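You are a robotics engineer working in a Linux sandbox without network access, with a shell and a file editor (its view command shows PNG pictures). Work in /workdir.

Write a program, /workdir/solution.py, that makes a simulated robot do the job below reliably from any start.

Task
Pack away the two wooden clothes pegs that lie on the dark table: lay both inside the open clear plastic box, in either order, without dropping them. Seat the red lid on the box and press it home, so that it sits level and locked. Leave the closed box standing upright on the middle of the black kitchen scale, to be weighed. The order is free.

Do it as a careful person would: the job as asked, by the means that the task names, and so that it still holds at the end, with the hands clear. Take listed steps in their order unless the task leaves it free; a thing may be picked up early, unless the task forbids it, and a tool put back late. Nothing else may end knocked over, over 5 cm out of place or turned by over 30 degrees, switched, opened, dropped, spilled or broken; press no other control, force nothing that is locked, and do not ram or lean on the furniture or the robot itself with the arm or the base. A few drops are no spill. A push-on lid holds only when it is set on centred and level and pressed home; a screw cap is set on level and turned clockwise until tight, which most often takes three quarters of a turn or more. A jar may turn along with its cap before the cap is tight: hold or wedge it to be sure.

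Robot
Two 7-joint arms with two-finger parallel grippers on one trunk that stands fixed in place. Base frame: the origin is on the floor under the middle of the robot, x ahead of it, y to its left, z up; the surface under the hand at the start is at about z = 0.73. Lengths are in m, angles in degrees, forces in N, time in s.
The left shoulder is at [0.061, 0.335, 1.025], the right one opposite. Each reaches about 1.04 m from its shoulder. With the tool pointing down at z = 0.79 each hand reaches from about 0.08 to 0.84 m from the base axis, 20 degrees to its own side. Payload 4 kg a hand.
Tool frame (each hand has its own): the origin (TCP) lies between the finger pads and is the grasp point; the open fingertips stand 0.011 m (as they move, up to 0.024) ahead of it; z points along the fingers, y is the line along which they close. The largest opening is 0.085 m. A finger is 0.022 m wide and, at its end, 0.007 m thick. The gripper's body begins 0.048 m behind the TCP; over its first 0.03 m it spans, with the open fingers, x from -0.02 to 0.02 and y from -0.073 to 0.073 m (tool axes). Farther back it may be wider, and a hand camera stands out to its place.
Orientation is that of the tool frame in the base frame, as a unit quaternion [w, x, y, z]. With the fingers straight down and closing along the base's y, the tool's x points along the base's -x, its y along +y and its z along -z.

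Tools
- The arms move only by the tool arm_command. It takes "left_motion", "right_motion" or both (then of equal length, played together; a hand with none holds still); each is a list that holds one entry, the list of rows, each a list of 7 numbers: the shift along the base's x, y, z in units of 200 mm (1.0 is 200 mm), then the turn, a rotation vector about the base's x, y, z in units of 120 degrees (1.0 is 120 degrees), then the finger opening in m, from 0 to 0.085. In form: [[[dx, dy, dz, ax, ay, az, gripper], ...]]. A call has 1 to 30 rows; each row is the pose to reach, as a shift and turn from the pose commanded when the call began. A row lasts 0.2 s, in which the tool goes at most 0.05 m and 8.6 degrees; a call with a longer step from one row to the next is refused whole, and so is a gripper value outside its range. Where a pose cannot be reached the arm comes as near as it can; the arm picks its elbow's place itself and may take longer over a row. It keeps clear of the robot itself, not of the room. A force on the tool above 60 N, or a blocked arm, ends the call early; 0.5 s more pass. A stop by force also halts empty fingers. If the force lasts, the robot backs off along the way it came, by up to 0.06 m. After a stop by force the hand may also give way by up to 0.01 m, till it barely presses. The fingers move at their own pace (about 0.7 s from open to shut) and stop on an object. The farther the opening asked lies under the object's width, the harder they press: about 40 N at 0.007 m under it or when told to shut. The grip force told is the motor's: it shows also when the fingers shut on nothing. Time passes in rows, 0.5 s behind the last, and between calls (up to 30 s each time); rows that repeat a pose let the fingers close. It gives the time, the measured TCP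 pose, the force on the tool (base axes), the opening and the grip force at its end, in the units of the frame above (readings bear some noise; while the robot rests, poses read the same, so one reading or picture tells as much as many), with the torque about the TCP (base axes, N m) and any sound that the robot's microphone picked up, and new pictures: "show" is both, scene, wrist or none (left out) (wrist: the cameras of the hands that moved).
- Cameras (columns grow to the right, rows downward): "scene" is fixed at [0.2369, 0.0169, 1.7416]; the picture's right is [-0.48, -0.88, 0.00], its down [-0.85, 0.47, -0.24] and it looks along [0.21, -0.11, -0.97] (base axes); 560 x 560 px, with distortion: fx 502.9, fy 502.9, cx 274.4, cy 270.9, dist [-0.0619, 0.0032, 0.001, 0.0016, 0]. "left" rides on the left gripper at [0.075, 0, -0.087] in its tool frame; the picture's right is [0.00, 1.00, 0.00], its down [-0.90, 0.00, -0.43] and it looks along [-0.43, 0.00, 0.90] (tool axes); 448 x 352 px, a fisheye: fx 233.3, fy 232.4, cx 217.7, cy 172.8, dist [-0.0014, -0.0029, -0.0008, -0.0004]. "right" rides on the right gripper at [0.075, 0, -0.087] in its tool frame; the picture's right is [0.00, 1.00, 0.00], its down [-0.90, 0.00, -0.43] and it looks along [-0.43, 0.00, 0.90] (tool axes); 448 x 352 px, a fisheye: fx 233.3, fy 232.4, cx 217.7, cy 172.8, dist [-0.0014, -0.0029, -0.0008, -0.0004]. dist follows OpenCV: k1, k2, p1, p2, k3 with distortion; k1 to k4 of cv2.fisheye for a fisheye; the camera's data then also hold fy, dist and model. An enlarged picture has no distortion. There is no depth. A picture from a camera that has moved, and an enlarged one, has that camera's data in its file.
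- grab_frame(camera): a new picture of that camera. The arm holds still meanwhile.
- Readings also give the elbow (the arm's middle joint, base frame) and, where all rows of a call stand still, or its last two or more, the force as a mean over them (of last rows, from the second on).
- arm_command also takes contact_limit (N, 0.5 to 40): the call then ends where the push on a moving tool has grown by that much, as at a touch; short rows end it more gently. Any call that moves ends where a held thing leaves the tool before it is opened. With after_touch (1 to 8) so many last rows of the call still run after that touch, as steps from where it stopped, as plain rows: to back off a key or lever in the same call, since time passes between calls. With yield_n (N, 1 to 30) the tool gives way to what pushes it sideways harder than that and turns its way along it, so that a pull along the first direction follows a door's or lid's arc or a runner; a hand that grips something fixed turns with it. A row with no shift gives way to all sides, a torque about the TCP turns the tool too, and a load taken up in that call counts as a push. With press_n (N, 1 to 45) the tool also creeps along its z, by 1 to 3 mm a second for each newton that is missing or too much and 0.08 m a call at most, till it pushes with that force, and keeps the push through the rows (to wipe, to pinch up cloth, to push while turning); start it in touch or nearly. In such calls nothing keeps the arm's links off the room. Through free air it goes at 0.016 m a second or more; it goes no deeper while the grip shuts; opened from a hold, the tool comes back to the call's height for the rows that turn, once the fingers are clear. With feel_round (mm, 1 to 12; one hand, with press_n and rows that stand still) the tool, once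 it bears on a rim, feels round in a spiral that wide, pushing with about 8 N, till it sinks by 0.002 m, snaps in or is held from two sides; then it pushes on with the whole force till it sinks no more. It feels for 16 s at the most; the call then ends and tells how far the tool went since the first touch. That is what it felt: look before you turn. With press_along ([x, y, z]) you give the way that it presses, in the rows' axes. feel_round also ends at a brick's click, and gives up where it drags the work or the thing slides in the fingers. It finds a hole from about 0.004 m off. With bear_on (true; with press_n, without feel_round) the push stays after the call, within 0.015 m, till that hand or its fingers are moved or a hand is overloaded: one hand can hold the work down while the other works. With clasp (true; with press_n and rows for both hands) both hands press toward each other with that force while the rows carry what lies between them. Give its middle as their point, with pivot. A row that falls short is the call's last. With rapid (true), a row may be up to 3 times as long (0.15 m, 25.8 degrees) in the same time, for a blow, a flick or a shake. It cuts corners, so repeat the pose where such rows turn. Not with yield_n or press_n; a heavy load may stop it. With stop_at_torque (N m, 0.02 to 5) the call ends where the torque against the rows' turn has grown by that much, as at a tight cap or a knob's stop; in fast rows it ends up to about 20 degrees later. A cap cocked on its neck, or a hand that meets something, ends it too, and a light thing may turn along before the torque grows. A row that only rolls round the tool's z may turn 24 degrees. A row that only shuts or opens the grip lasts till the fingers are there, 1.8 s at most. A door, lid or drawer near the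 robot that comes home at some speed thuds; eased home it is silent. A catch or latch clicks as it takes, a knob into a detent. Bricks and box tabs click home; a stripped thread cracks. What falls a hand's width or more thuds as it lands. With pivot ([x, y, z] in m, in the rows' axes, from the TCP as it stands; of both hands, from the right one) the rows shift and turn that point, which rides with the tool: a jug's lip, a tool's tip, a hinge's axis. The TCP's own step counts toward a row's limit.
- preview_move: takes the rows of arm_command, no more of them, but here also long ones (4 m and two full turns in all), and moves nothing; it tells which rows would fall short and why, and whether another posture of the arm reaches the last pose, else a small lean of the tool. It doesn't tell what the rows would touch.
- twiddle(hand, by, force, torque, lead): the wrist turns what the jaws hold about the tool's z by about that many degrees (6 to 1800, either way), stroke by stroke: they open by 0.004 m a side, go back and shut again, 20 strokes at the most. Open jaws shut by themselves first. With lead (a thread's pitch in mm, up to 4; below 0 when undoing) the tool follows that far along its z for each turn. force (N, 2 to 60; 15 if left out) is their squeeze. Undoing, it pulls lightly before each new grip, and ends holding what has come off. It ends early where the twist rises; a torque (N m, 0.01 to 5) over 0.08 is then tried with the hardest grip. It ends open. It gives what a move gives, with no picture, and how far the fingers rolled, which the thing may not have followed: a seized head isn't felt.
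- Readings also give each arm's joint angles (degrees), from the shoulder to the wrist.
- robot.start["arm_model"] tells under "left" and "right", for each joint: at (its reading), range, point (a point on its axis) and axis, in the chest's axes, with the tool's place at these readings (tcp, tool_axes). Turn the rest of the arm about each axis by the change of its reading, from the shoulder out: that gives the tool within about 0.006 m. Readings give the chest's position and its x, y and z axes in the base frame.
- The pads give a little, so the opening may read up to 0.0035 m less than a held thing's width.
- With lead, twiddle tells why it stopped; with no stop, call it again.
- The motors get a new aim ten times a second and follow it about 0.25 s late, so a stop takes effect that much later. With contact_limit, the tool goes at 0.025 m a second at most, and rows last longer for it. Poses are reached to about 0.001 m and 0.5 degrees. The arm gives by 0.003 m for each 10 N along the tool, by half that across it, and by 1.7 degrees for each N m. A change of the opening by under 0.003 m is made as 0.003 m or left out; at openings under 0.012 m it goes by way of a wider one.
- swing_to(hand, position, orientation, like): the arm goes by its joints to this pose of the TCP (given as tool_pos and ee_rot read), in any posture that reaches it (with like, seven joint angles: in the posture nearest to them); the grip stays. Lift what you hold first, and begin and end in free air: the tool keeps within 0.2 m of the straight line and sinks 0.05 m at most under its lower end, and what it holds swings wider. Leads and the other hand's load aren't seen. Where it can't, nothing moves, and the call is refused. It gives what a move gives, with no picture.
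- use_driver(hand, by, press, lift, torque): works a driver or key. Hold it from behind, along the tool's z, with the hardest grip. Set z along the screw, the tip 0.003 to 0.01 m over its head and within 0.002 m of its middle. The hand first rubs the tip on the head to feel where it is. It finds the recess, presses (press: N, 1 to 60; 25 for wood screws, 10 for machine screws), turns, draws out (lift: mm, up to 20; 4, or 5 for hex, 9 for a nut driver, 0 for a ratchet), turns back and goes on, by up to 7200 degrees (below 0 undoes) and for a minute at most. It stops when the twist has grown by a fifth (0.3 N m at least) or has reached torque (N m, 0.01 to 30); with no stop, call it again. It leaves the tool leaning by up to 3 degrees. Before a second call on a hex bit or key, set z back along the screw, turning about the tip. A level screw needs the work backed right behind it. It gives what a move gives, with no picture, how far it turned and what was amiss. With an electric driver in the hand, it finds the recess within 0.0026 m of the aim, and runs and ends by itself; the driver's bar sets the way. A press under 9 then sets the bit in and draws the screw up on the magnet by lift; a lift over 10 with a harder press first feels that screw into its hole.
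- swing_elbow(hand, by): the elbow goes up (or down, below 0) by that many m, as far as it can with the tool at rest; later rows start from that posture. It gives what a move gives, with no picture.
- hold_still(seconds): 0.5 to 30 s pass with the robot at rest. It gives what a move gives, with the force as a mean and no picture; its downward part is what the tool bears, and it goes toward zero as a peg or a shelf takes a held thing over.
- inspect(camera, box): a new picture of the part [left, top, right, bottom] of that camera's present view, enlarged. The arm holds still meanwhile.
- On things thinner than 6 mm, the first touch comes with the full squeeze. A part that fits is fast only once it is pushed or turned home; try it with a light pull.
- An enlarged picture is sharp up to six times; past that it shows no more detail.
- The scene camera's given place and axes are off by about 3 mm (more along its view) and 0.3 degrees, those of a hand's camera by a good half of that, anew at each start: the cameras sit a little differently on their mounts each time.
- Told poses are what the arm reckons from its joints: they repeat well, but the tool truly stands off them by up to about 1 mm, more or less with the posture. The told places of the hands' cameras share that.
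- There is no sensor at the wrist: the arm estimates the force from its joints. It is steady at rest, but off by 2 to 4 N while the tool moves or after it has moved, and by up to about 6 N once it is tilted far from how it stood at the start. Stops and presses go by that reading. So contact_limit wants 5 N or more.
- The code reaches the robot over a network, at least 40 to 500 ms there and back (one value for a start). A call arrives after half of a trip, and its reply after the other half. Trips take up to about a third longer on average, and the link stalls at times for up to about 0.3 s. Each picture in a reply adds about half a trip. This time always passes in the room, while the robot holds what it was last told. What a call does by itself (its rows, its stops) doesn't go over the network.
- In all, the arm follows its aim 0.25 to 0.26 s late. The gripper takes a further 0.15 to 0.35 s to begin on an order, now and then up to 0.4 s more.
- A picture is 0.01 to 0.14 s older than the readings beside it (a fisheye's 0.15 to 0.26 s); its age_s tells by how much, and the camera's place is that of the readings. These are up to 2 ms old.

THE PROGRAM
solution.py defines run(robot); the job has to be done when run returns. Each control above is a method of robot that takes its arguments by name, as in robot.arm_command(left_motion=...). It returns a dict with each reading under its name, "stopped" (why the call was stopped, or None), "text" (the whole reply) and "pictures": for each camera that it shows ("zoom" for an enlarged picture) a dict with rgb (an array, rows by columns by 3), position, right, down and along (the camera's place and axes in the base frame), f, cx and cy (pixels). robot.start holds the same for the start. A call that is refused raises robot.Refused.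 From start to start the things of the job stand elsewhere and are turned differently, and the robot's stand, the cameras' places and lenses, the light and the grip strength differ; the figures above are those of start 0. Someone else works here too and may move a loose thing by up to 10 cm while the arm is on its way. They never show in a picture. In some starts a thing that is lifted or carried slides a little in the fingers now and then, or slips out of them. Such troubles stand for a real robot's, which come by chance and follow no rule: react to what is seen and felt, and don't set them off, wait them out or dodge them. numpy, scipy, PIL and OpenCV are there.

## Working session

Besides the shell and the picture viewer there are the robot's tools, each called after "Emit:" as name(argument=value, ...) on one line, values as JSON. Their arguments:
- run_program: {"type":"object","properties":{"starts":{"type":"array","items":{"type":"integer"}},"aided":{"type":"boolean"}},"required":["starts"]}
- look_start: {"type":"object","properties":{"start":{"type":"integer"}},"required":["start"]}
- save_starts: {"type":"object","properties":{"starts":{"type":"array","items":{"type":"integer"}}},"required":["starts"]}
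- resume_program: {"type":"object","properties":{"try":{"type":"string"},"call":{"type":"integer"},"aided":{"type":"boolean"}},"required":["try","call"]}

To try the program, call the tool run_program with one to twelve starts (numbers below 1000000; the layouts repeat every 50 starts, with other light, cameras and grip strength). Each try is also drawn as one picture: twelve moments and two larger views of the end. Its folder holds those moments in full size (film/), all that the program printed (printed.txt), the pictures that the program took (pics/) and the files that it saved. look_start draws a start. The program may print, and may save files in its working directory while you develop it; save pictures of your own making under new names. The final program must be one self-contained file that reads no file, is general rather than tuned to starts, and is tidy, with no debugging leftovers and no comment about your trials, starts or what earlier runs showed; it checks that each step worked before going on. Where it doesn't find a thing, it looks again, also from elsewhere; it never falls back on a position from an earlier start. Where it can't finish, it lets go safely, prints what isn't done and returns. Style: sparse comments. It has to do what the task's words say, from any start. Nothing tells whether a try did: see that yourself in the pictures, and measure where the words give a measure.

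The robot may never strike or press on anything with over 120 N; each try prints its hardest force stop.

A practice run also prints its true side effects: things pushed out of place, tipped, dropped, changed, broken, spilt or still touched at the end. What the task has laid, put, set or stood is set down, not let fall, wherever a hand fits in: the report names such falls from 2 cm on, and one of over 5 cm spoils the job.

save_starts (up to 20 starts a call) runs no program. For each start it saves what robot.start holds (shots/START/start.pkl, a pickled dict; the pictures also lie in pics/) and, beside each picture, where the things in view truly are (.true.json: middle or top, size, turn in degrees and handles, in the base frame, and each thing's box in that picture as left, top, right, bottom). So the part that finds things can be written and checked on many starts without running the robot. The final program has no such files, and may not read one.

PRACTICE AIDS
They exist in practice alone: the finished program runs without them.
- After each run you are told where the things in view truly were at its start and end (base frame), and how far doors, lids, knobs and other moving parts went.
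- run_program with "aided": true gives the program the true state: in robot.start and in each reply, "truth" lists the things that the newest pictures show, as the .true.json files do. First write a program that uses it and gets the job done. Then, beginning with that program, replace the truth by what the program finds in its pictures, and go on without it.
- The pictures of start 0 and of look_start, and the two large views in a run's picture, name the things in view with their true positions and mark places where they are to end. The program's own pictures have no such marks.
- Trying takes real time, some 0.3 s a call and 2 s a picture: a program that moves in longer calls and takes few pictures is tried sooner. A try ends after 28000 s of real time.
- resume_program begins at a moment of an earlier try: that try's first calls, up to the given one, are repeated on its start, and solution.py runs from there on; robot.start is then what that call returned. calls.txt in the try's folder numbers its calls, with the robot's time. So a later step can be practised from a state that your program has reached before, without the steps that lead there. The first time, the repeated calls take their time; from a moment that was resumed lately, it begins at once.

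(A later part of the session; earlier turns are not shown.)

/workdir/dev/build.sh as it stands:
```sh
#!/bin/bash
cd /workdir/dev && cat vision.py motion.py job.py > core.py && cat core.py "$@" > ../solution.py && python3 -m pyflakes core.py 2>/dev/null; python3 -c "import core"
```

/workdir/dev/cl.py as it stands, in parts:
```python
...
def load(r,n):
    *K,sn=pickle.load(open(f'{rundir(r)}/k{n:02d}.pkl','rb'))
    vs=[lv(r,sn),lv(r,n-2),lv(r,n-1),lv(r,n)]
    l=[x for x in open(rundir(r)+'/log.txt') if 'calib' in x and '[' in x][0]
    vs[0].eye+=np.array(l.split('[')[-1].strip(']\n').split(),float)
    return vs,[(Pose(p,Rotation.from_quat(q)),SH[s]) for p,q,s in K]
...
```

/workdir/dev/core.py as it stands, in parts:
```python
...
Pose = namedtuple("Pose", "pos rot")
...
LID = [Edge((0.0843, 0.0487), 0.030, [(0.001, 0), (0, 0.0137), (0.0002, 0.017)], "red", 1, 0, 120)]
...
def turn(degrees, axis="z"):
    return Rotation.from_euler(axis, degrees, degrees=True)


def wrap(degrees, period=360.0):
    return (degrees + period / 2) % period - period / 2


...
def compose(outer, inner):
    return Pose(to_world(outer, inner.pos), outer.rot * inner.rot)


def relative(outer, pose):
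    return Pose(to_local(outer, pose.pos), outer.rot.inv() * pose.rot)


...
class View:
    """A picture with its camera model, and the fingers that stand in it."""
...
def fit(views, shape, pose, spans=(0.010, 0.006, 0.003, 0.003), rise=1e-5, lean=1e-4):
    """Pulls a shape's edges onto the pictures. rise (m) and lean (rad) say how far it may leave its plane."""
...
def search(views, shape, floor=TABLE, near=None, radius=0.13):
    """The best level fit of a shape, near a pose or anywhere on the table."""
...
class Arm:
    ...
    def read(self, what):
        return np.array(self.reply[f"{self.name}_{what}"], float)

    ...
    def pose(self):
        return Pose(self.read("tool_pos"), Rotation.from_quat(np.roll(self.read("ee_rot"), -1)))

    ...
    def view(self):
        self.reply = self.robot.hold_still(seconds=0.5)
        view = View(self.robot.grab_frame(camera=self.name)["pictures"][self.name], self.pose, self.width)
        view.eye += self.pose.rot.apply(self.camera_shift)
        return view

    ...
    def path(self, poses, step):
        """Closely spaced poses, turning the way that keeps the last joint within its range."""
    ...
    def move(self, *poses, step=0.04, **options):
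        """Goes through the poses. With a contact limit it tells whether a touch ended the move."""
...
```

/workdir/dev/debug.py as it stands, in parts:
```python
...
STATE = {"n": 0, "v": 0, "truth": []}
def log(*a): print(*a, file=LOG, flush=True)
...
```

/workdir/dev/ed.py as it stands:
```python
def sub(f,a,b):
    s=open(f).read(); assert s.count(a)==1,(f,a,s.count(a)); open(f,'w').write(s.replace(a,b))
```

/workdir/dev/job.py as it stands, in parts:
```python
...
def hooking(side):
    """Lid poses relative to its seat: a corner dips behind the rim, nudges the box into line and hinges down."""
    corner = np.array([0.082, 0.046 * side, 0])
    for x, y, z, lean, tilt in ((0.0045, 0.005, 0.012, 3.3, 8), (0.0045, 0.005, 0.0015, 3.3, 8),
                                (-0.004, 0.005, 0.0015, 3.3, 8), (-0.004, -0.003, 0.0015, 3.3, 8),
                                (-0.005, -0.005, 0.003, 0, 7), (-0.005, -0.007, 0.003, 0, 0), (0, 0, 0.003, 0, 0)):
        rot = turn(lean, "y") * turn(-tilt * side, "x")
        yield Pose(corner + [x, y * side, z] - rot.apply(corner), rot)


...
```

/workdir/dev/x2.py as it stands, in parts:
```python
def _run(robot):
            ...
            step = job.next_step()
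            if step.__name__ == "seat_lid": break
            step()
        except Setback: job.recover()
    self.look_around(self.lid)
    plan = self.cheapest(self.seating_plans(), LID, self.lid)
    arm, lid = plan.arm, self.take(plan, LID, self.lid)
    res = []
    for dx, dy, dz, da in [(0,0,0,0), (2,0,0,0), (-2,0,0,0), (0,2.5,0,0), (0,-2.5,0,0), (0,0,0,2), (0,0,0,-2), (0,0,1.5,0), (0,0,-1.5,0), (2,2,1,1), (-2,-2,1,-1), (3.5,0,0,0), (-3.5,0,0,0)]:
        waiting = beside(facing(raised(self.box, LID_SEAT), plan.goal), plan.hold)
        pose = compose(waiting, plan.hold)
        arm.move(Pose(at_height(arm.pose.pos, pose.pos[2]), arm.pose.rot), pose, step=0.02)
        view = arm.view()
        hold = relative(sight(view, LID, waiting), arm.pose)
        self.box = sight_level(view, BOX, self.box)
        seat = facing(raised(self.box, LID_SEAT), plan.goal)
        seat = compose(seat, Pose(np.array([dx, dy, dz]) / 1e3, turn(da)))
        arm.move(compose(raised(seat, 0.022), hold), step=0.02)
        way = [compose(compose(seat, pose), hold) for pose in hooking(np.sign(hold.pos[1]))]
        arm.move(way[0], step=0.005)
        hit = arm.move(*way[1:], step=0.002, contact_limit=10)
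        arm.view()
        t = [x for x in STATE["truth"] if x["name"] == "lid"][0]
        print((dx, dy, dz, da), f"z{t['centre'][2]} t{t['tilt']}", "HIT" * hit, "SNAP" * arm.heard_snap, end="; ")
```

Emit:
run_program(starts=[35,8,33], aided=true)

```text
start 35: the program ran to its end; ended at 373 s after 190 calls; force stops 0; side effects: kit box/cap is still touched; picture: runs/025_start35/film.png
truly, at the start (base frame, m): clothes peg middle [0.772, -0.074, 0.735], turned 81.0 degrees; kit box middle [0.433, -0.235, 0.76], turned 128.0 degrees; clothes peg middle [0.681, 0.046, 0.735], turned 48.0 degrees; kitchen scale pan top [0.411, 0.08, 0.748], turned -90.0 degrees; white spray button middle [0.612, -0.405, 0.839], slid to -0.0 (shut 0.0, open 0.005); white spray head middle [0.612, -0.405, 0.807], turned 70.0 degrees; kitchen scale middle [0.393, 0.08, 0.739], turned -90.0 degrees; pink spray button middle [0.682, -0.432, 0.837], slid to -0.0 (shut 0.0, open 0.005); white-topped spray bottle middle [0.612, -0.405, 0.777], turned 70.0 degrees; pink spray head middle [0.682, -0.432, 0.805], turned -140.0 degrees; blue spray button middle [0.513, 0.4, 0.837], slid to -0.0 (shut 0.0, open 0.005); kitchen scale tare button middle [0.307, 0.025, 0.749], slid to -0.0 (shut 0.0, open 0.002); purple spray button middle [0.739, -0.423, 0.837], slid to -0.0 (shut 0.0, open 0.005); lid middle [0.36, 0.28, 0.738], turned 180.0 degrees; blue spray head middle [0.513, 0.4, 0.805], turned 0.0 degrees; purple spray head middle [0.739, -0.423, 0.805], turned -30.0 degrees
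truly, at the end (base frame, m): clothes peg middle [0.772, -0.074, 0.735], turned 81.0 degrees; kit box middle [0.404, 0.093, 0.778], turned 178.0 degrees; clothes peg middle [0.681, 0.046, 0.735], turned 48.0 degrees; kitchen scale pan top [0.411, 0.08, 0.748], turned -90.0 degrees; lid middle [0.403, 0.099, 0.817], turned 174.0 degrees; kitchen scale middle [0.393, 0.08, 0.739], turned -90.0 degrees; kitchen scale tare button middle [0.307, 0.025, 0.749], slid to -0.0 (shut 0.0, open 0.002); white spray button middle [0.612, -0.405, 0.839], slid to -0.0 (shut 0.0, open 0.005); white spray head middle [0.612, -0.405, 0.807], turned 70.0 degrees; blue-topped spray bottle middle [0.513, 0.4, 0.776], turned 0.0 degrees; white-topped spray bottle middle [0.612, -0.405, 0.777], turned 70.0 degrees; dip tube of the white head middle [0.612, -0.401, 0.756], turned to -0.1 degrees (shut -32.0, open 32.0); pink spray button middle [0.682, -0.432, 0.837], slid to -0.0 (shut 0.0, open 0.005); pink spray head middle [0.682, -0.432, 0.805], turned -140.0 degrees; pink-topped spray bottle middle [0.682, -0.432, 0.776], turned -140.0 degrees; purple spray button middle [0.739, -0.423, 0.837], slid to -0.0 (shut 0.0, open 0.005)
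truly, parts that move: white spray button slides from 0 (shut) to 5 (open) mm: -0 at the start, -0 to -0 on the way, -0 at the end; pink spray button slides from 0 (shut) to 5 (open) mm: -0 at the start, -0 to -0 on the way, -0 at the end; blue spray button slides from 0 (shut) to 5 (open) mm: -0 at the start, -0 to -0 on the way, -0 at the end; kitchen scale tare button slides from 0 (shut) to 2 (open) mm: -0 at the start, -0 to -0 on the way, -0 at the end; purple spray button slides from 0 (shut) to 5 (open) mm: -0 at the start, -0 to -0 on the way, -0 at the end; green spray button slides from 0 (shut) to 5 (open) mm: -0 at the start, -0 to -0 on the way, -0 at the end; dip tube of the white head turns from -32 (shut) to 32 (open) degrees: -0.1 at the start, -0.1 to -0.1 on the way, -0.1 at the end; dip tube of the green head turns from -32 (shut) to 32 (open) degrees: -0.1 at the start, -0.1 to -0.1 on the way, -0.1 at the end
(0, 0, 0, 0) z0.812 t0  ; (2, 0, 0, 0) z0.812 t4  ; (-2, 0, 0, 0) z0.813 t3  ; (0, 2.5, 0, 0) z0.812 t1  ; (0, -2.5, 0, 0) z0.812 t1  ; (0, 0, 0, 2) z0.812 t1  ; (0, 0, 0, -2) z0.812 t1  ; (0, 0, 1.5, 0) z0.814 t1  ; (0, 0, -1.5, 0) z0.811 t1  ; (2, 2, 1, 1) z0.813 t0  ; (-2, -2, 1, -1) z0.813 t3  ; (3.5, 0, 0, 0) z0.813 t4  ; (-3.5, 0, 0, 0) z0.817 t0  ;

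start 8: the program ran to its end; ended at 327 s after 189 calls; force stops 0; side effects: kit box/cap is still touched; picture: runs/025_start8/film.png
truly, at the start (base frame, m): clothes peg middle [0.645, -0.195, 0.735], turned 93.0 degrees; kit box middle [0.525, -0.181, 0.76], turned 48.0 degrees; clothes peg middle [0.766, -0.183, 0.735], turned -29.0 degrees; kitchen scale pan top [0.552, 0.03, 0.748], turned -90.0 degrees; white spray button middle [0.612, -0.455, 0.839], slid to -0.0 (shut 0.0, open 0.005); white spray head middle [0.612, -0.455, 0.807], turned 70.0 degrees; white-topped spray bottle middle [0.612, -0.455, 0.777], turned 70.0 degrees; pink spray button middle [0.682, -0.482, 0.837], slid to -0.0 (shut 0.0, open 0.005); pink spray head middle [0.682, -0.482, 0.805], turned -140.0 degrees; kitchen scale tare button middle [0.448, -0.025, 0.749], slid to -0.0 (shut 0.0, open 0.002); kitchen scale middle [0.534, 0.03, 0.739], turned -90.0 degrees; purple spray button middle [0.739, -0.473, 0.837], slid to -0.0 (shut 0.0, open 0.005); pink-topped spray bottle middle [0.682, -0.482, 0.776], turned -140.0 degrees; purple spray head middle [0.739, -0.473, 0.805], turned -30.0 degrees; lid middle [0.36, 0.23, 0.738], turned 180.0 degrees; purple-topped spray bottle middle [0.739, -0.473, 0.776], turned -30.0 degrees
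truly, at the end (base frame, m): clothes peg middle [0.645, -0.195, 0.735], turned 93.0 degrees; kit box middle [0.542, 0.021, 0.778], turned 2.0 degrees; clothes peg middle [0.766, -0.183, 0.735], turned -29.0 degrees; kitchen scale pan top [0.552, 0.03, 0.748], turned -90.0 degrees; lid middle [0.537, 0.019, 0.817], turned -174.0 degrees; kitchen scale middle [0.534, 0.03, 0.739], turned -90.0 degrees; kitchen scale tare button middle [0.448, -0.025, 0.749], slid to -0.0 (shut 0.0, open 0.002); blue spray button middle [0.654, 0.35, 0.837], slid to -0.0 (shut 0.0, open 0.005); blue spray head middle [0.654, 0.35, 0.805], turned 0.0 degrees; blue-topped spray bottle middle [0.654, 0.35, 0.776], turned 0.0 degrees; white spray button middle [0.612, -0.455, 0.839], slid to -0.0 (shut 0.0, open 0.005); white spray head middle [0.612, -0.455, 0.807], turned 70.0 degrees; folded duster middle [0.849, 0.185, 0.741], its own corners [[0.926, 0.266, 0.733], [0.916, 0.269, 0.739], [0.91, 0.281, 0.742], [0.927, 0.26, 0.75]], 27% lying open; green spray button middle [0.764, 0.37, 0.839], slid to -0.0 (shut 0.0, open 0.005); green spray head middle [0.764, 0.37, 0.807], turned -120.0 degrees; white-topped spray bottle middle [0.612, -0.455, 0.777], turned 70.0 degrees
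truly, parts that move: white spray button slides from 0 (shut) to 5 (open) mm: -0 at the start, -0 to -0 on the way, -0 at the end; pink spray button slides from 0 (shut) to 5 (open) mm: -0 at the start, -0 to -0 on the way, -0 at the end; kitchen scale tare button slides from 0 (shut) to 2 (open) mm: -0 at the start, -0 to -0 on the way, -0 at the end; purple spray button slides from 0 (shut) to 5 (open) mm: -0 at the start, -0 to -0 on the way, -0 at the end; blue spray button slides from 0 (shut) to 5 (open) mm: -0 at the start, -0 to -0 on the way, -0 at the end; flip lid of the solution bottle turns from 0 (shut) to 150 (open) degrees: -0 at the start, -0 to -0 on the way, -0 at the end; green spray button slides from 0 (shut) to 5 (open) mm: -0 at the start, -0 to -0 on the way, -0 at the end; dip tube of the white head turns from -32 (shut) to 32 (open) degrees: -0.1 at the start, -0.1 to -0.1 on the way, -0.1 at the end
(0, 0, 0, 0) z0.811 t1  ; (2, 0, 0, 0) z0.811 t0  ; (-2, 0, 0, 0) z0.81 t1  ; (0, 2.5, 0, 0) z0.813 t3  ; (0, -2.5, 0, 0) z0.812 t1  ; (0, 0, 0, 2) z0.813 t1  ; (0, 0, 0, -2) z0.812 t1  ; (0, 0, 1.5, 0) z0.814 t1  ; (0, 0, -1.5, 0) z0.813 t3  ; (2, 2, 1, 1) z0.813 t2  ; (-2, -2, 1, -1) z0.813 t2  ; (3.5, 0, 0, 0) z0.814 t2  ; (-3.5, 0, 0, 0) z0.817 t0  ;

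start 33: the program ran to its end; ended at 235 s after 137 calls; force stops 0; side effects: kit box/cap is still touched; picture: runs/025_start33/film.png
truly, at the start (base frame, m): clothes peg middle [0.745, -0.01, 0.735], turned -29.0 degrees; kit box middle [0.498, -0.174, 0.76], turned 133.0 degrees; clothes peg middle [0.677, -0.137, 0.735], turned 162.0 degrees; kitchen scale pan top [0.547, 0.03, 0.748], turned -90.0 degrees; blue spray button middle [0.649, 0.35, 0.837], slid to -0.0 (shut 0.0, open 0.005); blue spray head middle [0.649, 0.35, 0.805], turned 0.0 degrees; kitchen scale middle [0.529, 0.03, 0.739], turned -90.0 degrees; lid middle [0.36, 0.23, 0.738], turned 180.0 degrees; blue-topped spray bottle middle [0.649, 0.35, 0.776], turned 0.0 degrees; kitchen scale tare button middle [0.443, -0.025, 0.749], slid to -0.0 (shut 0.0, open 0.002); green spray button middle [0.759, 0.37, 0.839], slid to -0.0 (shut 0.0, open 0.005); green spray head middle [0.759, 0.37, 0.807], turned -120.0 degrees; white spray button middle [0.612, -0.455, 0.839], slid to -0.0 (shut 0.0, open 0.005); green-topped spray bottle middle [0.759, 0.37, 0.777], turned -120.0 degrees; white spray head middle [0.612, -0.455, 0.807], turned 70.0 degrees; folded duster middle [0.849, 0.185, 0.741], its own corners [[0.926, 0.266, 0.733], [0.916, 0.269, 0.739], [0.91, 0.281, 0.742], [0.927, 0.26, 0.75]], 27% lying open
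truly, at the end (base frame, m): clothes peg middle [0.745, -0.01, 0.735], turned -29.0 degrees; kit box middle [0.536, 0.028, 0.778], turned 179.0 degrees; clothes peg middle [0.677, -0.137, 0.735], turned 162.0 degrees; lid middle [0.536, -0.072, 0.82], turned -180.0 degrees; kitchen scale middle [0.529, 0.03, 0.739], turned -90.0 degrees; kitchen scale tare button middle [0.443, -0.025, 0.749], slid to -0.0 (shut 0.0, open 0.002); white spray button middle [0.612, -0.455, 0.839], slid to -0.0 (shut 0.0, open 0.005); white spray head middle [0.612, -0.455, 0.807], turned 70.0 degrees; white-topped spray bottle middle [0.612, -0.455, 0.777], turned 70.0 degrees; folded duster middle [0.849, 0.185, 0.741], its own corners [[0.926, 0.266, 0.733], [0.916, 0.269, 0.739], [0.91, 0.281, 0.742], [0.927, 0.26, 0.75]], 27% lying open; dip tube of the white head middle [0.612, -0.451, 0.756], turned to -0.1 degrees (shut -32.0, open 32.0); blue spray button middle [0.649, 0.35, 0.837], slid to -0.0 (shut 0.0, open 0.005); blue spray head middle [0.649, 0.35, 0.805], turned 0.0 degrees; pink spray button middle [0.682, -0.482, 0.837], slid to -0.0 (shut 0.0, open 0.005); blue-topped spray bottle middle [0.649, 0.35, 0.776], turned 0.0 degrees; pink spray head middle [0.682, -0.482, 0.805], turned -140.0 degrees
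truly, parts that move: blue spray button slides from 0 (shut) to 5 (open) mm: -0 at the start, -0 to -0 on the way, -0 at the end; kitchen scale tare button slides from 0 (shut) to 2 (open) mm: -0 at the start, -0 to -0 on the way, -0 at the end; green spray button slides from 0 (shut) to 5 (open) mm: -0 at the start, -0 to -0 on the way, -0 at the end; white spray button slides from 0 (shut) to 5 (open) mm: -0 at the start, -0 to -0 on the way, -0 at the end; dip tube of the white head turns from -32 (shut) to 32 (open) degrees: -0.1 at the start, -0.1 to -0.1 on the way, -0.1 at the end; pink spray button slides from 0 (shut) to 5 (open) mm: -0 at the start, -0 to -0 on the way, -0 at the end; dip tube of the green head turns from -32 (shut) to 32 (open) degrees: -0.1 at the start, -0.1 to -0.1 on the way, -0.1 at the end; purple spray button slides from 0 (shut) to 5 (open) mm: -0 at the start, -0 to -0 on the way, -0 at the end
(0, 0, 0, 0) z0.812 t1  ; (2, 0, 0, 0) z0.812 t2  ; (-2, 0, 0, 0) z0.812 t3  ; (0, 2.5, 0, 0) z0.811 t1  ; (0, -2.5, 0, 0) z0.812 t3  ; he {self.name} hand fell short of its aim")
<run_path>.Setback: the left hand fell short of its aim
```

```bash
cd /workdir/dev && cat > h.py <<'EOF'
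import sys,re,glob,pickle
from core import *
for d in sorted(glob.glob(f'/workdir/runs/{int(sys.argv[1]):03d}_*')):
    print(d)
    L=open(d+'/log.txt').read().split('\n')
    vs=[int(re.search(r'v(\d+)',l)[1]) for i,l in enumerate(L) if l.strip().startswith('sight') and ' box ' in l and ' lid ' in L[i-1]]
    for n in vs:
        try: P=[pickle.load(open(f'{d}/v{k:02d}.pkl','rb')) for k in (n,n+1)]
        except FileNotFoundError: break
        o=''
        for pic,tool,op,tr in P:
            T={x['name']:x for x in tr}
            v=View(pic,Pose(tool[0],Rotation.from_quat(tool[1])),op)
            l=T['lid']; b=T.get('kit box')
            f=fit([v],LID,Pose(np.array(l['centre'])-[0,0,.0085],turn(wrap(l['yaw'],180))),rise=.01,lean=.1)
            e=f.rot.as_euler('ZYX',degrees=True)
            o+=f" | lid {l['centre']} y{wrap(l['yaw'],180):.0f} p{e[1]:.1f} r{e[2]:.1f}"+(f" box {b['centre'][:2]} y{wrap(b['yaw'],180):.0f} t{b['tilt']}" if b else '')
        print(n,o.replace('0.','.').replace(',',''))
EOF
python3 h.py 25; tail -22 ../runs/025_start33/log.txt | head -8 | cut -c1-230
```

```text
/workdir/runs/025_start33
26  | lid [.545 -.079 .831] y0 p.5 r.7 box [.546 .03] y0 t0 | lid [.545 .03 .812] y0 p.5 r.1 box [.545 .029] y0 t0
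28  | lid [.546 -.079 .831] y0 p-.0 r.7 box [.545 .03] y0 t0 | lid [.546 .029 .812] y0 p-.3 r-.4 box [.545 .028] y-1 t0
30  | lid [.543 -.079 .831] y0 p.8 r.2 box [.545 .029] y0 t0 | lid [.541 .026 .812] y-1 p3.1 r2.0 box [.54 .026] y-1 t1
32  | lid [.543 -.077 .823] y0 p3.9 r2.7 box [.541 .029] y0 t0 | lid [.539 .032 .811] y0 p.3 r-.1 box [.539 .031] y0 t0
34  | lid [.539 -.08 .829] y0 p3.6 r2.8 box [.539 .032] y0 t0 | lid [.536 .025 .812] y0 p3.4 r2.1 box [.535 .025] y0 t1
/workdir/runs/025_start35
20  | lid [.409 .188 .83] y0 p-.1 r-.3 box [.411 .08] y0 t0 | lid [.41 .081 .812] y0 p.2 r-.3 box [.41 .082] y0 t0
22  | lid [.411 .188 .831] y0 p-.0 r-.4 box [.41 .082] y0 t0 | lid [.41 .083 .812] y0 p-2.3 r-1.6 box [.411 .083] y0 t1
24  | lid [.407 .188 .825] y0 p-2.4 r-1.8 box [.408 .083] y0 t0 | lid [.411 .086 .813] y0 p-2.8 r-.4 box [.412 .085] y0 t0
26  | lid [.404 .189 .824] y0 p-4.1 r-2.1 box [.41 .084] y0 t0 | lid [.409 .083 .812] y-1 p.3 r-.4 box [.409 .083] y-1 t0
28  | lid [.41 .191 .828] y0 p-5.1 r-2.9 box [.409 .083] y-1 t0 | lid [.408 .086 .812] y-1 p-.1 r-.4 box [.408 .087] y-1 t0
30  | lid [.409 .19 .828] y0 p-4.9 r-2.8 box [.408 .087] y-1 t0 | lid [.406 .087 .812] y1 p-.0 r-.5 box [.407 .088] y1 t0
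32  | lid [.41 .193 .828] y-1 p-5.1 r-3.1 box [.406 .088] y1 t0 | lid [.405 .089 .812] y-2 p.4 r-.6 box [.405 .089] y-2 t0
34  | lid [.404 .195 .828] y1 p-5.1 r-3.0 box [.405 .089] y-2 t0 | lid [.405 .09 .814] y-2 p-.4 r-.3 box [.405 .09] y-2 t0
36  | lid [.408 .196 .829] y-2 p-4.5 r-2.9 box [.405 .09] y-2 t0 | lid [.403 .091 .811] y-2 p-.3 r-.2 box [.403 .091] y-2 t0
38  | lid [.407 .197 .827] y-1 p-4.7 r-3.3 box [.403 .091] y-2 t0 | lid [.401 .09 .813] y-1 p.4 r-.1 box [.401 .09] y-1 t0
40  | lid [.407 .198 .827] y-2 p-5.0 r-3.1 box [.4 .09] y-1 t0 | lid [.404 .095 .813] y-3 p-2.6 r-.6 box [.405 .095] y-3 t1
42  | lid [.401 .196 .825] y-1 p-6.5 r-3.2 box [.403 .094] y-3 t0 | lid [.399 .097 .813] y-3 p-2.1 r.6 box [.401 .097] y-3 t0
44  | lid [.408 .2 .824] y-3 p-7.6 r-.9 box [.4 .096] y-4 t0 | lid [.403 .099 .817] y-6 p.5 r.0 box [.404 .093] y-2 t0
/workdir/runs/025_start8
20  | lid [.55 -.079 .831] y-1 p-.0 r1.1 box [.552 .029] y0 t0 | lid [.551 .029 .811] y0 p-.4 r-.2 box [.551 .028] y0 t0
22  | lid [.551 -.08 .83] y1 p-.2 r.6 box [.55 .029] y0 t0 | lid [.547 .028 .811] y0 p-.5 r1.0 box [.547 .028] y0 t0
24  | lid [.55 -.08 .83] y0 p-.1 r.7 box [.546 .028] y0 t0 | lid [.547 .029 .81] y1 p-.0 r-.1 box [.547 .029] y1 t0
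26  | lid [.545 -.08 .83] y1 p-.0 r.9 box [.547 .029] y1 t0 | lid [.548 .024 .813] y1 p-2.6 r.6 box [.549 .023] y1 t1
28  | lid [.545 -.077 .822] y1 p-2.3 r2.3 box [.546 .026] y1 t0 | lid [.544 .027 .812] y2 p-.2 r-.0 box [.544 .027] y2 t0
30  | lid [.547 -.083 .828] y2 p-2.7 r2.0 box [.544 .027] y2 t0 | lid [.542 .026 .813] y4 p-.4 r1.0 box [.542 .026] y4 t0
32  | lid [.547 -.081 .828] y2 p-2.3 r1.4 box [.542 .026] y4 t0 | lid [.54 .026 .812] y3 p-.5 r1.0 box [.54 .025] y3 t0
34  | lid [.549 -.082 .829] y4 p-2.6 r2.0 box [.541 .026] y3 t0 | lid [.54 .025 .814] y3 p-.5 r.6 box [.54 .025] y3 t0
36  | lid [.545 -.083 .829] y2 p-2.5 r1.7 box [.54 .025] y3 t0 | lid [.54 .023 .813] y4 p-3.1 r2.1 box [.541 .023] y4 t1
38  | lid [.544 -.081 .821] y4 p-3.8 r3.2 box [.538 .024] y4 t0 | lid [.536 .022 .813] y6 p-1.3 r1.6 box [.536 .022] y6 t0
40  | lid [.546 -.084 .828] y4 p-3.6 r1.7 box [.536 .022] y6 t0 | lid [.537 .023 .813] y5 p-1.2 r2.3 box [.537 .023] y5 t0
42  | lid [.545 -.085 .827] y5 p-4.5 r2.6 box [.538 .023] y5 t0 | lid [.534 .021 .814] y5 p-2.0 r1.7 box [.534 .021] y6 t1
44  | lid [.544 -.083 .823] y5 p-3.5 r2.8 box [.532 .022] y6 t0 | lid [.537 .019 .817] y6 p-.2 r1.1 box [.542 .021] y2 t0
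     TRUE peg[0.745, -0.01, 0.735] y-29.0 t0 box[0.539, 0.032, 0.778] y180.0 t0 peg[0.677, -0.137, 0.735] y162.0 t0 lid[0.539, -0.08, 0.829] y-180.0 t4
   sight v34 lid [ 0.538  -0.0798  0.821 ] y0.2 t4.5 q0.85
   sight v34 box [0.5376 0.0297 0.749 ] y-0.2 t0.5 q0.85
      => [0.5376 0.0304 0.7484] y-0.3 t0.0 q0.85
  #131 t224.4 l n6 [0.536, 0.0721, 0.859] [-0.1 4.1 -2.3] F[ 1 -1 -2] w0.0122 J[ 30  39   2  88  -2  49 -26] E[0.29 0.2  1.35]
  #132 t225.6 l n3 [0.5439, 0.0825, 0.8535] [0.4 0.9 -10.4] F[ 2 -1 -2] w0.0122 J[ 19  40  -4  88  -9  48 -17] E[0.31 0.25 1.35]
  #133 t230.6 l n22 [0.5327, 0.0659, 0.8446] [-0.7 3.5 -2.4] F[2 1 3] w0.0122 J[ 30  40   2  88  -3  48 -26] E[0.3  0.2  1.35]
  #134 t232.1 l n5 [0.535, 0.0683, 0.8426] [-0.3 4.5 -3.1] F[-3 -2  8] w0.0122 J[ 30  40   2  89  -3  46 -26] E[0.3  0.2  1.35]
```

```bash
cd /workdir/dev && python3 - <<'EOF'
s=open('x2.py').read()
a=s.index('[(0,0,0,0)'); b=s.index(']:',a)
s=s[:a]+'[(2,0,0,0), (-2,0,0,0), (0,0,0,0)'+s[b:]
a=s.index('        hit = arm.move(')
s=s[:a]+'''        print((dx, dy, dz, da))
        for w in way[1:]:
            hit = arm.move(w, step=0.002, contact_limit=10)
            v = arm.view()
            T = {x["name"]: x for x in STATE["truth"]}
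            l, b = T["lid"], T.get("kit box")
            f = fit([v], LID, compose(arm.pose, relative(hold, Pose(np.zeros(3), turn(0)))), rise=.01, lean=.1)
            e = f.rot.as_euler("ZYX", degrees=True)
            print(f"l{np.rint(np.array(l['centre'])*1e3).astype(int)} y{wrap(l['yaw'],180):.0f} p{e[1]:.1f} r{e[2]:.1f}" + (f" b{np.rint(np.array(b['centre'])*1e3).astype(int)} y{wrap(b['yaw'],180):.0f} t{b['tilt']}" if b else ""), "e", np.round((arm.pose.pos - w.pos) * 1e3, 1), "F", np.round(arm.read("force")).astype(int), "HIT" * hit)
'''
open('x3.py','w').write(s)
EOF
./build.sh debug.py x3.py
```

```text
(no output)
```

Emit:
run_program(starts=[35], aided=true)

```text
start 35: the program ran to its end; ended at 244 s after 142 calls; force stops 0; side effects: kit box/cap is still touched; picture: runs/026_start35/film.png
truly, at the start (base frame, m): clothes peg middle [0.772, -0.074, 0.735], turned 81.0 degrees; kit box middle [0.433, -0.235, 0.76], turned 128.0 degrees; clothes peg middle [0.681, 0.046, 0.735], turned 48.0 degrees; kitchen scale pan top [0.411, 0.08, 0.748], turned -90.0 degrees; white spray button middle [0.612, -0.405, 0.839], slid to -0.0 (shut 0.0, open 0.005); white spray head middle [0.612, -0.405, 0.807], turned 70.0 degrees; kitchen scale middle [0.393, 0.08, 0.739], turned -90.0 degrees; pink spray button middle [0.682, -0.432, 0.837], slid to -0.0 (shut 0.0, open 0.005); white-topped spray bottle middle [0.612, -0.405, 0.777], turned 70.0 degrees; pink spray head middle [0.682, -0.432, 0.805], turned -140.0 degrees; blue spray button middle [0.513, 0.4, 0.837], slid to -0.0 (shut 0.0, open 0.005); kitchen scale tare button middle [0.307, 0.025, 0.749], slid to -0.0 (shut 0.0, open 0.002); purple spray button middle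 [0.739, -0.423, 0.837], slid to -0.0 (shut 0.0, open 0.005); lid middle [0.36, 0.28, 0.738], turned 180.0 degrees; blue spray head middle [0.513, 0.4, 0.805], turned 0.0 degrees; purple spray head middle [0.739, -0.423, 0.805], turned -30.0 degrees
truly, at the end (base frame, m): clothes peg middle [0.772, -0.074, 0.735], turned 81.0 degrees; kit box middle [0.409, 0.085, 0.778], turned 180.0 degrees; clothes peg middle [0.681, 0.046, 0.735], turned 48.0 degrees; kitchen scale pan top [0.411, 0.08, 0.748], turned -90.0 degrees; lid middle [0.409, 0.085, 0.812], turned 180.0 degrees; kitchen scale middle [0.393, 0.08, 0.739], turned -90.0 degrees; kitchen scale tare button middle [0.307, 0.025, 0.749], slid to -0.0 (shut 0.0, open 0.002); white spray button middle [0.612, -0.405, 0.839], slid to -0.0 (shut 0.0, open 0.005); white spray head middle [0.612, -0.405, 0.807], turned 70.0 degrees; blue-topped spray bottle middle [0.513, 0.4, 0.776], turned 0.0 degrees; white-topped spray bottle middle [0.612, -0.405, 0.777], turned 70.0 degrees; dip tube of the white head middle [0.612, -0.401, 0.756], turned to -0.1 degrees (shut -32.0, open 32.0); pink spray button middle [0.682, -0.432, 0.837], slid to -0.0 (shut 0.0, open 0.005); pink spray head middle [0.682, -0.432, 0.805], turned -140.0 degrees; pink-topped spray bottle middle [0.682, -0.432, 0.776], turned -140.0 degrees; purple spray button middle [0.739, -0.423, 0.837], slid to -0.0 (shut 0.0, open 0.005)
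truly, parts that move: white spray button slides from 0 (shut) to 5 (open) mm: -0 at the start, -0 to -0 on the way, -0 at the end; pink spray button slides from 0 (shut) to 5 (open) mm: -0 at the start, -0 to -0 on the way, -0 at the end; blue spray button slides from 0 (shut) to 5 (open) mm: -0 at the start, -0 to -0 on the way, -0 at the end; kitchen scale tare button slides from 0 (shut) to 2 (open) mm: -0 at the start, -0 to -0 on the way, -0 at the end; purple spray button slides from 0 (shut) to 5 (open) mm: -0 at the start, -0 to -0 on the way, -0 at the end; green spray button slides from 0 (shut) to 5 (open) mm: -0 at the start, -0 to -0 on the way, -0 at the end; dip tube of the white head turns from -32 (shut) to 32 (open) degrees: -0.1 at the start, -0.1 to -0.1 on the way, -0.1 at the end; dip tube of the green head turns from -32 (shut) to 32 (open) degrees: -0.1 at the start, -0.1 to -0.1 on the way, -0.1 at the end
(2, 0, 0, 0)
l[403  75 821] y0 p3.5 r-7.3 b[411  81 778] y0 t0 e [-0.5  0.3 -0.3] F [-1  1 -1] 
l[411  74 821] y0 p3.2 r-7.5 b[412  81 778] y0 t0 e [-0.3  0.2 -0.7] F [-2  1 -2] 
l[412  82 822] y0 p3.2 r-7.9 b[413  83 778] y0 t0 e [ 0.6 -0.5  0.4] F [-1  1 -1] 
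l[414  84 819] y0 p1.9 r-5.5 b[415  84 779] y0 t1 e [ 0.6 -0.8  3. ] F [-2  0  3] 
l[412  89 809] y1 p0.5 r0.4 b[413  89 779] y1 t0 e [-0.8  1.2 -2. ] F [1 0 1] 
l[409  81 810] y0 p1.0 r1.4 b[409  81 778] y0 t0 e [ 0.3  0.  -0.7] F [ 0  1 -1] 
(-2, 0, 0, 0)
l[404  74 821] y1 p3.5 r-7.6 b[409  81 778] y0 t0 e [-0.6 -0.  -0.3] F [1 1 0] 
l[414  74 821] y0 p3.5 r-7.6 b[414  81 778] y1 t0 e [ 0.1 -0.  -0.1] F [0 0 0] 
l[414  82 821] y0 p3.6 r-8.1 b[416  83 778] y0 t0 e [ 0.6 -0.4  0.1] F [ 0  1 -1] 
l[416  84 820] y0 p1.5 r-6.3 b[417  84 779] y0 t1 e [ 0.3 -0.9  3.5] F [0 1 4] 
l[416  86 812] y1 p2.4 r2.3 b[417  86 778] y1 t0 e [ 0.8 -1.2  2.2] F [ 2 -1  9] 
l[413  84 812] y1 p3.1 r0.9 b[414  83 778] y1 t0 e [2.5 2.8 1.5] F [ 4  3 13] 
(0, 0, 0, 0)
l[404  78 821] y0 p3.2 r-7.4 b[410  84 778] y0 t0 e [ 0.   0.1 -0.3] F [-2  2  0] 
l[412  78 821] y0 p3.6 r-7.3 b[413  84 778] y0 t0 e [0.1 0.2 0. ] F [-1  2  0] 
l[412  86 822] y0 p3.2 r-7.2 b[413  87 778] y0 t0 e [-0.3 -0.3  0.3] F [0 2 0] 
l[414  89 817] y0 p0.3 r-5.9 b[414  89 778] y0 t0 e [-0.2  0.3 -0.7] F [1 0 0] 
l[414  91 812] y0 p0.5 r1.1 b[414  91 778] y0 t0 e [-0.2 -0.5 -0.2] F [ 0  0 -1] 
l[409  85 812] y0 p-0.2 r1.0 b[409  85 778] y0 t0 e [0.4 0.4 0.4] F [ 1  1 -2]
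```

```bash
cd /workdir/dev && python3 - <<'EOF'
import glob,re,numpy as np
out=[]
num=r'\[\s*([-\d.]+),?\s+([-\d.]+),?\s+([-\d.]+)\s*\] y([-\d.]+)'
for d in sorted(glob.glob('/workdir/runs/01[679]_*')+glob.glob('/workdir/runs/020_*')):
    L=open(d+'/log.txt').read().split('\n')
    for i,l in enumerate(L):
        if l.strip().startswith('sight') and ' box ' in l and 'sight' in L[i-1] and ' lid ' in L[i-1]:
            try:
                g=lambda s,p: np.array([float(x) for x in re.search(p+num,s).groups()])
                tl,tb=g(L[i-2],'lid'),g(L[i-2],'box'); sl=g(L[i-1],'lid '); sb=g(L[i+1],'=> ')
            except Exception as e: print(d,e); continue
            e=(sl-sb)-(tl-tb); e[3]=(e[3]+90)%180-90
            out.append(np.r_[e[:3]*1e3,e[3]])
out=np.array(out); np.set_printoptions(precision=1,suppress=True,linewidth=200)
print(len(out),out.mean(0),out.std(0)); print(np.sort(out[:,0])); print(np.sort(out[:,1])); print(np.sort(out[:,2]))
EOF
python3 - <<'EOF'
import sys; sys.path.insert(0,'/workdir/dev')
from ed import sub
sub('/workdir/dev/job.py','''    for x, y, z, lean, tilt in ((0.0045, 0.005, 0.012, 3.3, 8), (0.0045, 0.005, 0.0015, 3.3, 8),
                                (-0.004, 0.005, 0.0015, 3.3, 8), (-0.004, -0.003, 0.0015, 3.3, 8),
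                                (-0.005, -0.005, 0.003, 0, 7), (-0.005, -0.007, 0.003, 0, 0), (0, 0, 0.003, 0, 0)):
''','''    for x, y, z, lean, tilt in ((0.004, 0.005, 0.012, 3.3, 7), (0.004, 0.005, 0.0015, 3.3, 7),
                                (-0.003, 0.005, 0.0015, 3.3, 7), (-0.0045, 0.005, 0.0045, 0, 9),
                                (-0.0045, -0.002, 0.0045, 0, 9), (-0.0045, -0.0035, 0.0045, 0, 5),
                                (-0.0045, -0.006, 0.003, 0, 0), (0, 0, 0.003, 0, 0)):
''')
EOF
./build.sh debug.py x2.py
```

```text
40 [ 0.6 -0.1 21.2 -0. ] [0.6 0.4 0.5 0.4]
[-0.8 -0.7 -0.5 -0.4 -0.3 -0.1 -0.1 -0.1  0.   0.1  0.1  0.3  0.4  0.5  0.5  0.5  0.5  0.6  0.6  0.6  0.6  0.6  0.6  0.7  0.7  0.7  0.7  0.8  0.9  0.9  0.9  1.   1.   1.   1.2  1.4  1.4  1.6  1.8
  1.9]
[-0.9 -0.7 -0.7 -0.6 -0.6 -0.6 -0.6 -0.6 -0.5 -0.5 -0.4 -0.4 -0.4 -0.4 -0.3 -0.3 -0.3 -0.3 -0.2 -0.2 -0.2 -0.2 -0.2 -0.1 -0.1 -0.1 -0.   0.1  0.1  0.2  0.2  0.2  0.2  0.2  0.2  0.3  0.7  0.7  0.7
  0.9]
[20.1 20.1 20.4 20.5 20.6 20.7 20.8 20.8 20.8 20.9 20.9 20.9 20.9 20.9 21.  21.  21.  21.  21.1 21.2 21.2 21.2 21.2 21.3 21.4 21.4 21.4 21.4 21.5 21.5 21.5 21.6 21.7 21.8 21.8 21.9 21.9 22.  22.2
 22.2]
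```

Emit:
run_program(starts=[35,8,33], aided=true)

```text
start 35: the program ran to its end; ended at 186 s after 88 calls; force stops 0; side effects: none; picture: runs/027_start35/film.png
truly, at the start (base frame, m): clothes peg middle [0.772, -0.074, 0.735], turned 81.0 degrees; kit box middle [0.433, -0.235, 0.76], turned 128.0 degrees; clothes peg middle [0.681, 0.046, 0.735], turned 48.0 degrees; kitchen scale pan top [0.411, 0.08, 0.748], turned -90.0 degrees; white spray button middle [0.612, -0.405, 0.839], slid to -0.0 (shut 0.0, open 0.005); white spray head middle [0.612, -0.405, 0.807], turned 70.0 degrees; kitchen scale middle [0.393, 0.08, 0.739], turned -90.0 degrees; pink spray button middle [0.682, -0.432, 0.837], slid to -0.0 (shut 0.0, open 0.005); white-topped spray bottle middle [0.612, -0.405, 0.777], turned 70.0 degrees; pink spray head middle [0.682, -0.432, 0.805], turned -140.0 degrees; blue spray button middle [0.513, 0.4, 0.837], slid to -0.0 (shut 0.0, open 0.005); kitchen scale tare button middle [0.307, 0.025, 0.749], slid to -0.0 (shut 0.0, open 0.002); purple spray button middle [0.739, -0.423, 0.837], slid to -0.0 (shut 0.0, open 0.005); lid middle [0.36, 0.28, 0.738], turned 180.0 degrees; blue spray head middle [0.513, 0.4, 0.805], turned 0.0 degrees; purple spray head middle [0.739, -0.423, 0.805], turned -30.0 degrees
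truly, at the end (base frame, m): clothes peg middle [0.772, -0.074, 0.735], turned 81.0 degrees; kit box middle [0.407, 0.08, 0.778], turned 179.0 degrees; clothes peg middle [0.681, 0.046, 0.735], turned 48.0 degrees; kitchen scale pan top [0.411, 0.08, 0.748], turned -90.0 degrees; lid middle [0.407, 0.069, 0.813], turned -179.0 degrees; kitchen scale middle [0.393, 0.08, 0.739], turned -90.0 degrees; kitchen scale tare button middle [0.307, 0.025, 0.749], slid to -0.0 (shut 0.0, open 0.002); white spray button middle [0.612, -0.405, 0.839], slid to -0.0 (shut 0.0, open 0.005); white spray head middle [0.612, -0.405, 0.807], turned 70.0 degrees; blue spray head middle [0.513, 0.4, 0.805], turned 0.0 degrees; white-topped spray bottle middle [0.612, -0.405, 0.777], turned 70.0 degrees; blue-topped spray bottle middle [0.513, 0.4, 0.776], turned 0.0 degrees; dip tube of the blue head middle [0.513, 0.404, 0.756], turned to -0.1 degrees (shut -32.0, open 32.0); dip tube of the white head middle [0.612, -0.401, 0.756], turned to -0.1 degrees (shut -32.0, open 32.0); pink spray button middle [0.682, -0.432, 0.837], slid to -0.0 (shut 0.0, open 0.005); pink spray head middle [0.682, -0.432, 0.805], turned -140.0 degrees
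truly, parts that move: white spray button slides from 0 (shut) to 5 (open) mm: -0 at the start, -0 to -0 on the way, -0 at the end; pink spray button slides from 0 (shut) to 5 (open) mm: -0 at the start, -0 to -0 on the way, -0 at the end; blue spray button slides from 0 (shut) to 5 (open) mm: -0 at the start, -0 to -0 on the way, -0 at the end; kitchen scale tare button slides from 0 (shut) to 2 (open) mm: -0 at the start, -0 to -0 on the way, -0 at the end; purple spray button slides from 0 (shut) to 5 (open) mm: -0 at the start, -0 to -0 on the way, -0 at the end; green spray button slides from 0 (shut) to 5 (open) mm: -0 at the start, -0 to -0 on the way, -0 at the end; dip tube of the white head turns from -32 (shut) to 32 (open) degrees: -0.1 at the start, -0.1 to -0.1 on the way, -0.1 at the end; dip tube of the green head turns from -32 (shut) to 32 (open) degrees: -0.1 at the start, -0.1 to -0.1 on the way, -0.1 at the end
(0, 0, 0, 0) z0.814 t3  ; mand
    raise Setback(f"the {self.name} hand is empty")
<run_path>.Setback: the left hand is empty

start 8: the program ran to its end; ended at 329 s after 189 calls; force stops 0; side effects: kit box/cap is still touched; picture: runs/027_start8/film.png
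truly, at the start (base frame, m): clothes peg middle [0.645, -0.195, 0.735], turned 93.0 degrees; kit box middle [0.525, -0.181, 0.76], turned 48.0 degrees; clothes peg middle [0.766, -0.183, 0.735], turned -29.0 degrees; kitchen scale pan top [0.552, 0.03, 0.748], turned -90.0 degrees; white spray button middle [0.612, -0.455, 0.839], slid to -0.0 (shut 0.0, open 0.005); white spray head middle [0.612, -0.455, 0.807], turned 70.0 degrees; white-topped spray bottle middle [0.612, -0.455, 0.777], turned 70.0 degrees; pink spray button middle [0.682, -0.482, 0.837], slid to -0.0 (shut 0.0, open 0.005); pink spray head middle [0.682, -0.482, 0.805], turned -140.0 degrees; kitchen scale tare button middle [0.448, -0.025, 0.749], slid to -0.0 (shut 0.0, open 0.002); kitchen scale middle [0.534, 0.03, 0.739], turned -90.0 degrees; purple spray button middle [0.739, -0.473, 0.837], slid to -0.0 (shut 0.0, open 0.005); pink-topped spray bottle middle [0.682, -0.482, 0.776], turned -140.0 degrees; purple spray head middle [0.739, -0.473, 0.805], turned -30.0 degrees; lid middle [0.36, 0.23, 0.738], turned 180.0 degrees; purple-topped spray bottle middle [0.739, -0.473, 0.776], turned -30.0 degrees
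truly, at the end (base frame, m): clothes peg middle [0.645, -0.195, 0.735], turned 93.0 degrees; kit box middle [0.534, 0.024, 0.778], turned 3.0 degrees; clothes peg middle [0.766, -0.183, 0.735], turned -29.0 degrees; kitchen scale pan top [0.552, 0.03, 0.748], turned -90.0 degrees; lid middle [0.534, 0.025, 0.813], turned -178.0 degrees; kitchen scale middle [0.534, 0.03, 0.739], turned -90.0 degrees; kitchen scale tare button middle [0.448, -0.025, 0.749], slid to -0.0 (shut 0.0, open 0.002); blue spray button middle [0.654, 0.35, 0.837], slid to -0.0 (shut 0.0, open 0.005); blue spray head middle [0.654, 0.35, 0.805], turned 0.0 degrees; blue-topped spray bottle middle [0.654, 0.35, 0.776], turned 0.0 degrees; white spray button middle [0.612, -0.455, 0.839], slid to -0.0 (shut 0.0, open 0.005); white spray head middle [0.612, -0.455, 0.807], turned 70.0 degrees; folded duster middle [0.849, 0.185, 0.741], its own corners [[0.926, 0.266, 0.733], [0.916, 0.269, 0.739], [0.91, 0.281, 0.742], [0.927, 0.26, 0.75]], 27% lying open; green spray button middle [0.764, 0.37, 0.839], slid to -0.0 (shut 0.0, open 0.005); green spray head middle [0.764, 0.37, 0.807], turned -120.0 degrees; dip tube of the green head middle [0.763, 0.366, 0.756], turned to -0.1 degrees (shut -32.0, open 32.0)
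truly, parts that move: white spray button slides from 0 (shut) to 5 (open) mm: -0 at the start, -0 to -0 on the way, -0 at the end; pink spray button slides from 0 (shut) to 5 (open) mm: -0 at the start, -0 to -0 on the way, -0 at the end; kitchen scale tare button slides from 0 (shut) to 2 (open) mm: -0 at the start, -0 to -0 on the way, -0 at the end; purple spray button slides from 0 (shut) to 5 (open) mm: -0 at the start, -0 to -0 on the way, -0 at the end; blue spray button slides from 0 (shut) to 5 (open) mm: -0 at the start, -0 to -0 on the way, -0 at the end; flip lid of the solution bottle turns from 0 (shut) to 150 (open) degrees: -0 at the start, -0 to -0 on the way, -0 at the end; green spray button slides from 0 (shut) to 5 (open) mm: -0 at the start, -0 to -0 on the way, -0 at the end; dip tube of the white head turns from -32 (shut) to 32 (open) degrees: -0.1 at the start, -0.1 to -0.1 on the way, -0.1 at the end
(0, 0, 0, 0) z0.811 t1  ; (2, 0, 0, 0) z0.811 t1  ; (-2, 0, 0, 0) z0.812 t1  ; (0, 2.5, 0, 0) z0.811 t1  ; (0, -2.5, 0, 0) z0.811 t1  ; (0, 0, 0, 2) z0.813 t1  ; (0, 0, 0, -2) z0.812 t1  ; (0, 0, 1.5, 0) z0.814 t1  ; (0, 0, -1.5, 0) z0.81 t2  ; (2, 2, 1, 1) z0.812 t1  ; (-2, -2, 1, -1) z0.812 t1  ; (3.5, 0, 0, 0) z0.812 t1  ; (-3.5, 0, 0, 0) z0.813 t5  ;

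start 33: the program ran to its end; ended at 165 s after 90 calls; force stops 0; side effects: none; picture: runs/027_start33/film.png
truly, at the start (base frame, m): clothes peg middle [0.745, -0.01, 0.735], turned -29.0 degrees; kit box middle [0.498, -0.174, 0.76], turned 133.0 degrees; clothes peg middle [0.677, -0.137, 0.735], turned 162.0 degrees; kitchen scale pan top [0.547, 0.03, 0.748], turned -90.0 degrees; blue spray button middle [0.649, 0.35, 0.837], slid to -0.0 (shut 0.0, open 0.005); blue spray head middle [0.649, 0.35, 0.805], turned 0.0 degrees; kitchen scale middle [0.529, 0.03, 0.739], turned -90.0 degrees; lid middle [0.36, 0.23, 0.738], turned 180.0 degrees; blue-topped spray bottle middle [0.649, 0.35, 0.776], turned 0.0 degrees; kitchen scale tare button middle [0.443, -0.025, 0.749], slid to -0.0 (shut 0.0, open 0.002); green spray button middle [0.759, 0.37, 0.839], slid to -0.0 (shut 0.0, open 0.005); green spray head middle [0.759, 0.37, 0.807], turned -120.0 degrees; white spray button middle [0.612, -0.455, 0.839], slid to -0.0 (shut 0.0, open 0.005); green-topped spray bottle middle [0.759, 0.37, 0.777], turned -120.0 degrees; white spray head middle [0.612, -0.455, 0.807], turned 70.0 degrees; folded duster middle [0.849, 0.185, 0.741], its own corners [[0.926, 0.266, 0.733], [0.916, 0.269, 0.739], [0.91, 0.281, 0.742], [0.927, 0.26, 0.75]], 27% lying open
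truly, at the end (base frame, m): clothes peg middle [0.745, -0.01, 0.735], turned -29.0 degrees; kit box middle [0.545, 0.017, 0.778], turned -179.0 degrees; clothes peg middle [0.677, -0.137, 0.735], turned 162.0 degrees; kitchen scale pan top [0.547, 0.03, 0.748], turned -90.0 degrees; lid middle [0.544, 0.077, 0.79], turned -180.0 degrees; kitchen scale middle [0.529, 0.03, 0.739], turned -90.0 degrees; kitchen scale tare button middle [0.443, -0.025, 0.749], slid to -0.0 (shut 0.0, open 0.002); blue spray button middle [0.649, 0.35, 0.837], slid to -0.0 (shut 0.0, open 0.005); blue spray head middle [0.649, 0.35, 0.805], turned 0.0 degrees; blue-topped spray bottle middle [0.649, 0.35, 0.776], turned 0.0 degrees; folded duster middle [0.849, 0.185, 0.741], its own corners [[0.926, 0.266, 0.733], [0.916, 0.269, 0.739], [0.91, 0.281, 0.742], [0.927, 0.26, 0.75]], 27% lying open; white spray button middle [0.612, -0.455, 0.839], slid to -0.0 (shut 0.0, open 0.005); white spray head middle [0.612, -0.455, 0.807], turned 70.0 degrees; green-topped spray bottle middle [0.759, 0.37, 0.777], turned -120.0 degrees; white-topped spray bottle middle [0.612, -0.455, 0.777], turned 70.0 degrees; dip tube of the white head middle [0.612, -0.451, 0.756], turned to -0.1 degrees (shut -32.0, open 32.0)
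truly, parts that move: blue spray button slides from 0 (shut) to 5 (open) mm: -0 at the start, -0 to -0 on the way, -0 at the end; kitchen scale tare button slides from 0 (shut) to 2 (open) mm: -0 at the start, -0 to -0 on the way, -0 at the end; green spray button slides from 0 (shut) to 5 (open) mm: -0 at the start, -0 to -0 on the way, -0 at the end; white spray button slides from 0 (shut) to 5 (open) mm: -0 at the start, -0 to -0 on the way, -0 at the end; dip tube of the white head turns from -32 (shut) to 32 (open) degrees: -0.1 at the start, -0.1 to -0.1 on the way, -0.1 at the end; pink spray button slides from 0 (shut) to 5 (open) mm: -0 at the start, -0 to -0 on the way, -0 at the end; dip tube of the green head turns from -32 (shut) to 32 (open) degrees: -0.1 at the start, -0.1 to -0.1 on the way, -0.1 at the end; purple spray button slides from 0 (shut) to 5 (open) mm: -0 at the start, -0 to -0 on the way, -0 at the end
(0, 0, 0, 0) z0.811 t2  ; mand
    raise Setback(f"the {self.name} hand is empty")
<run_path>.Setback: the left hand is empty
```

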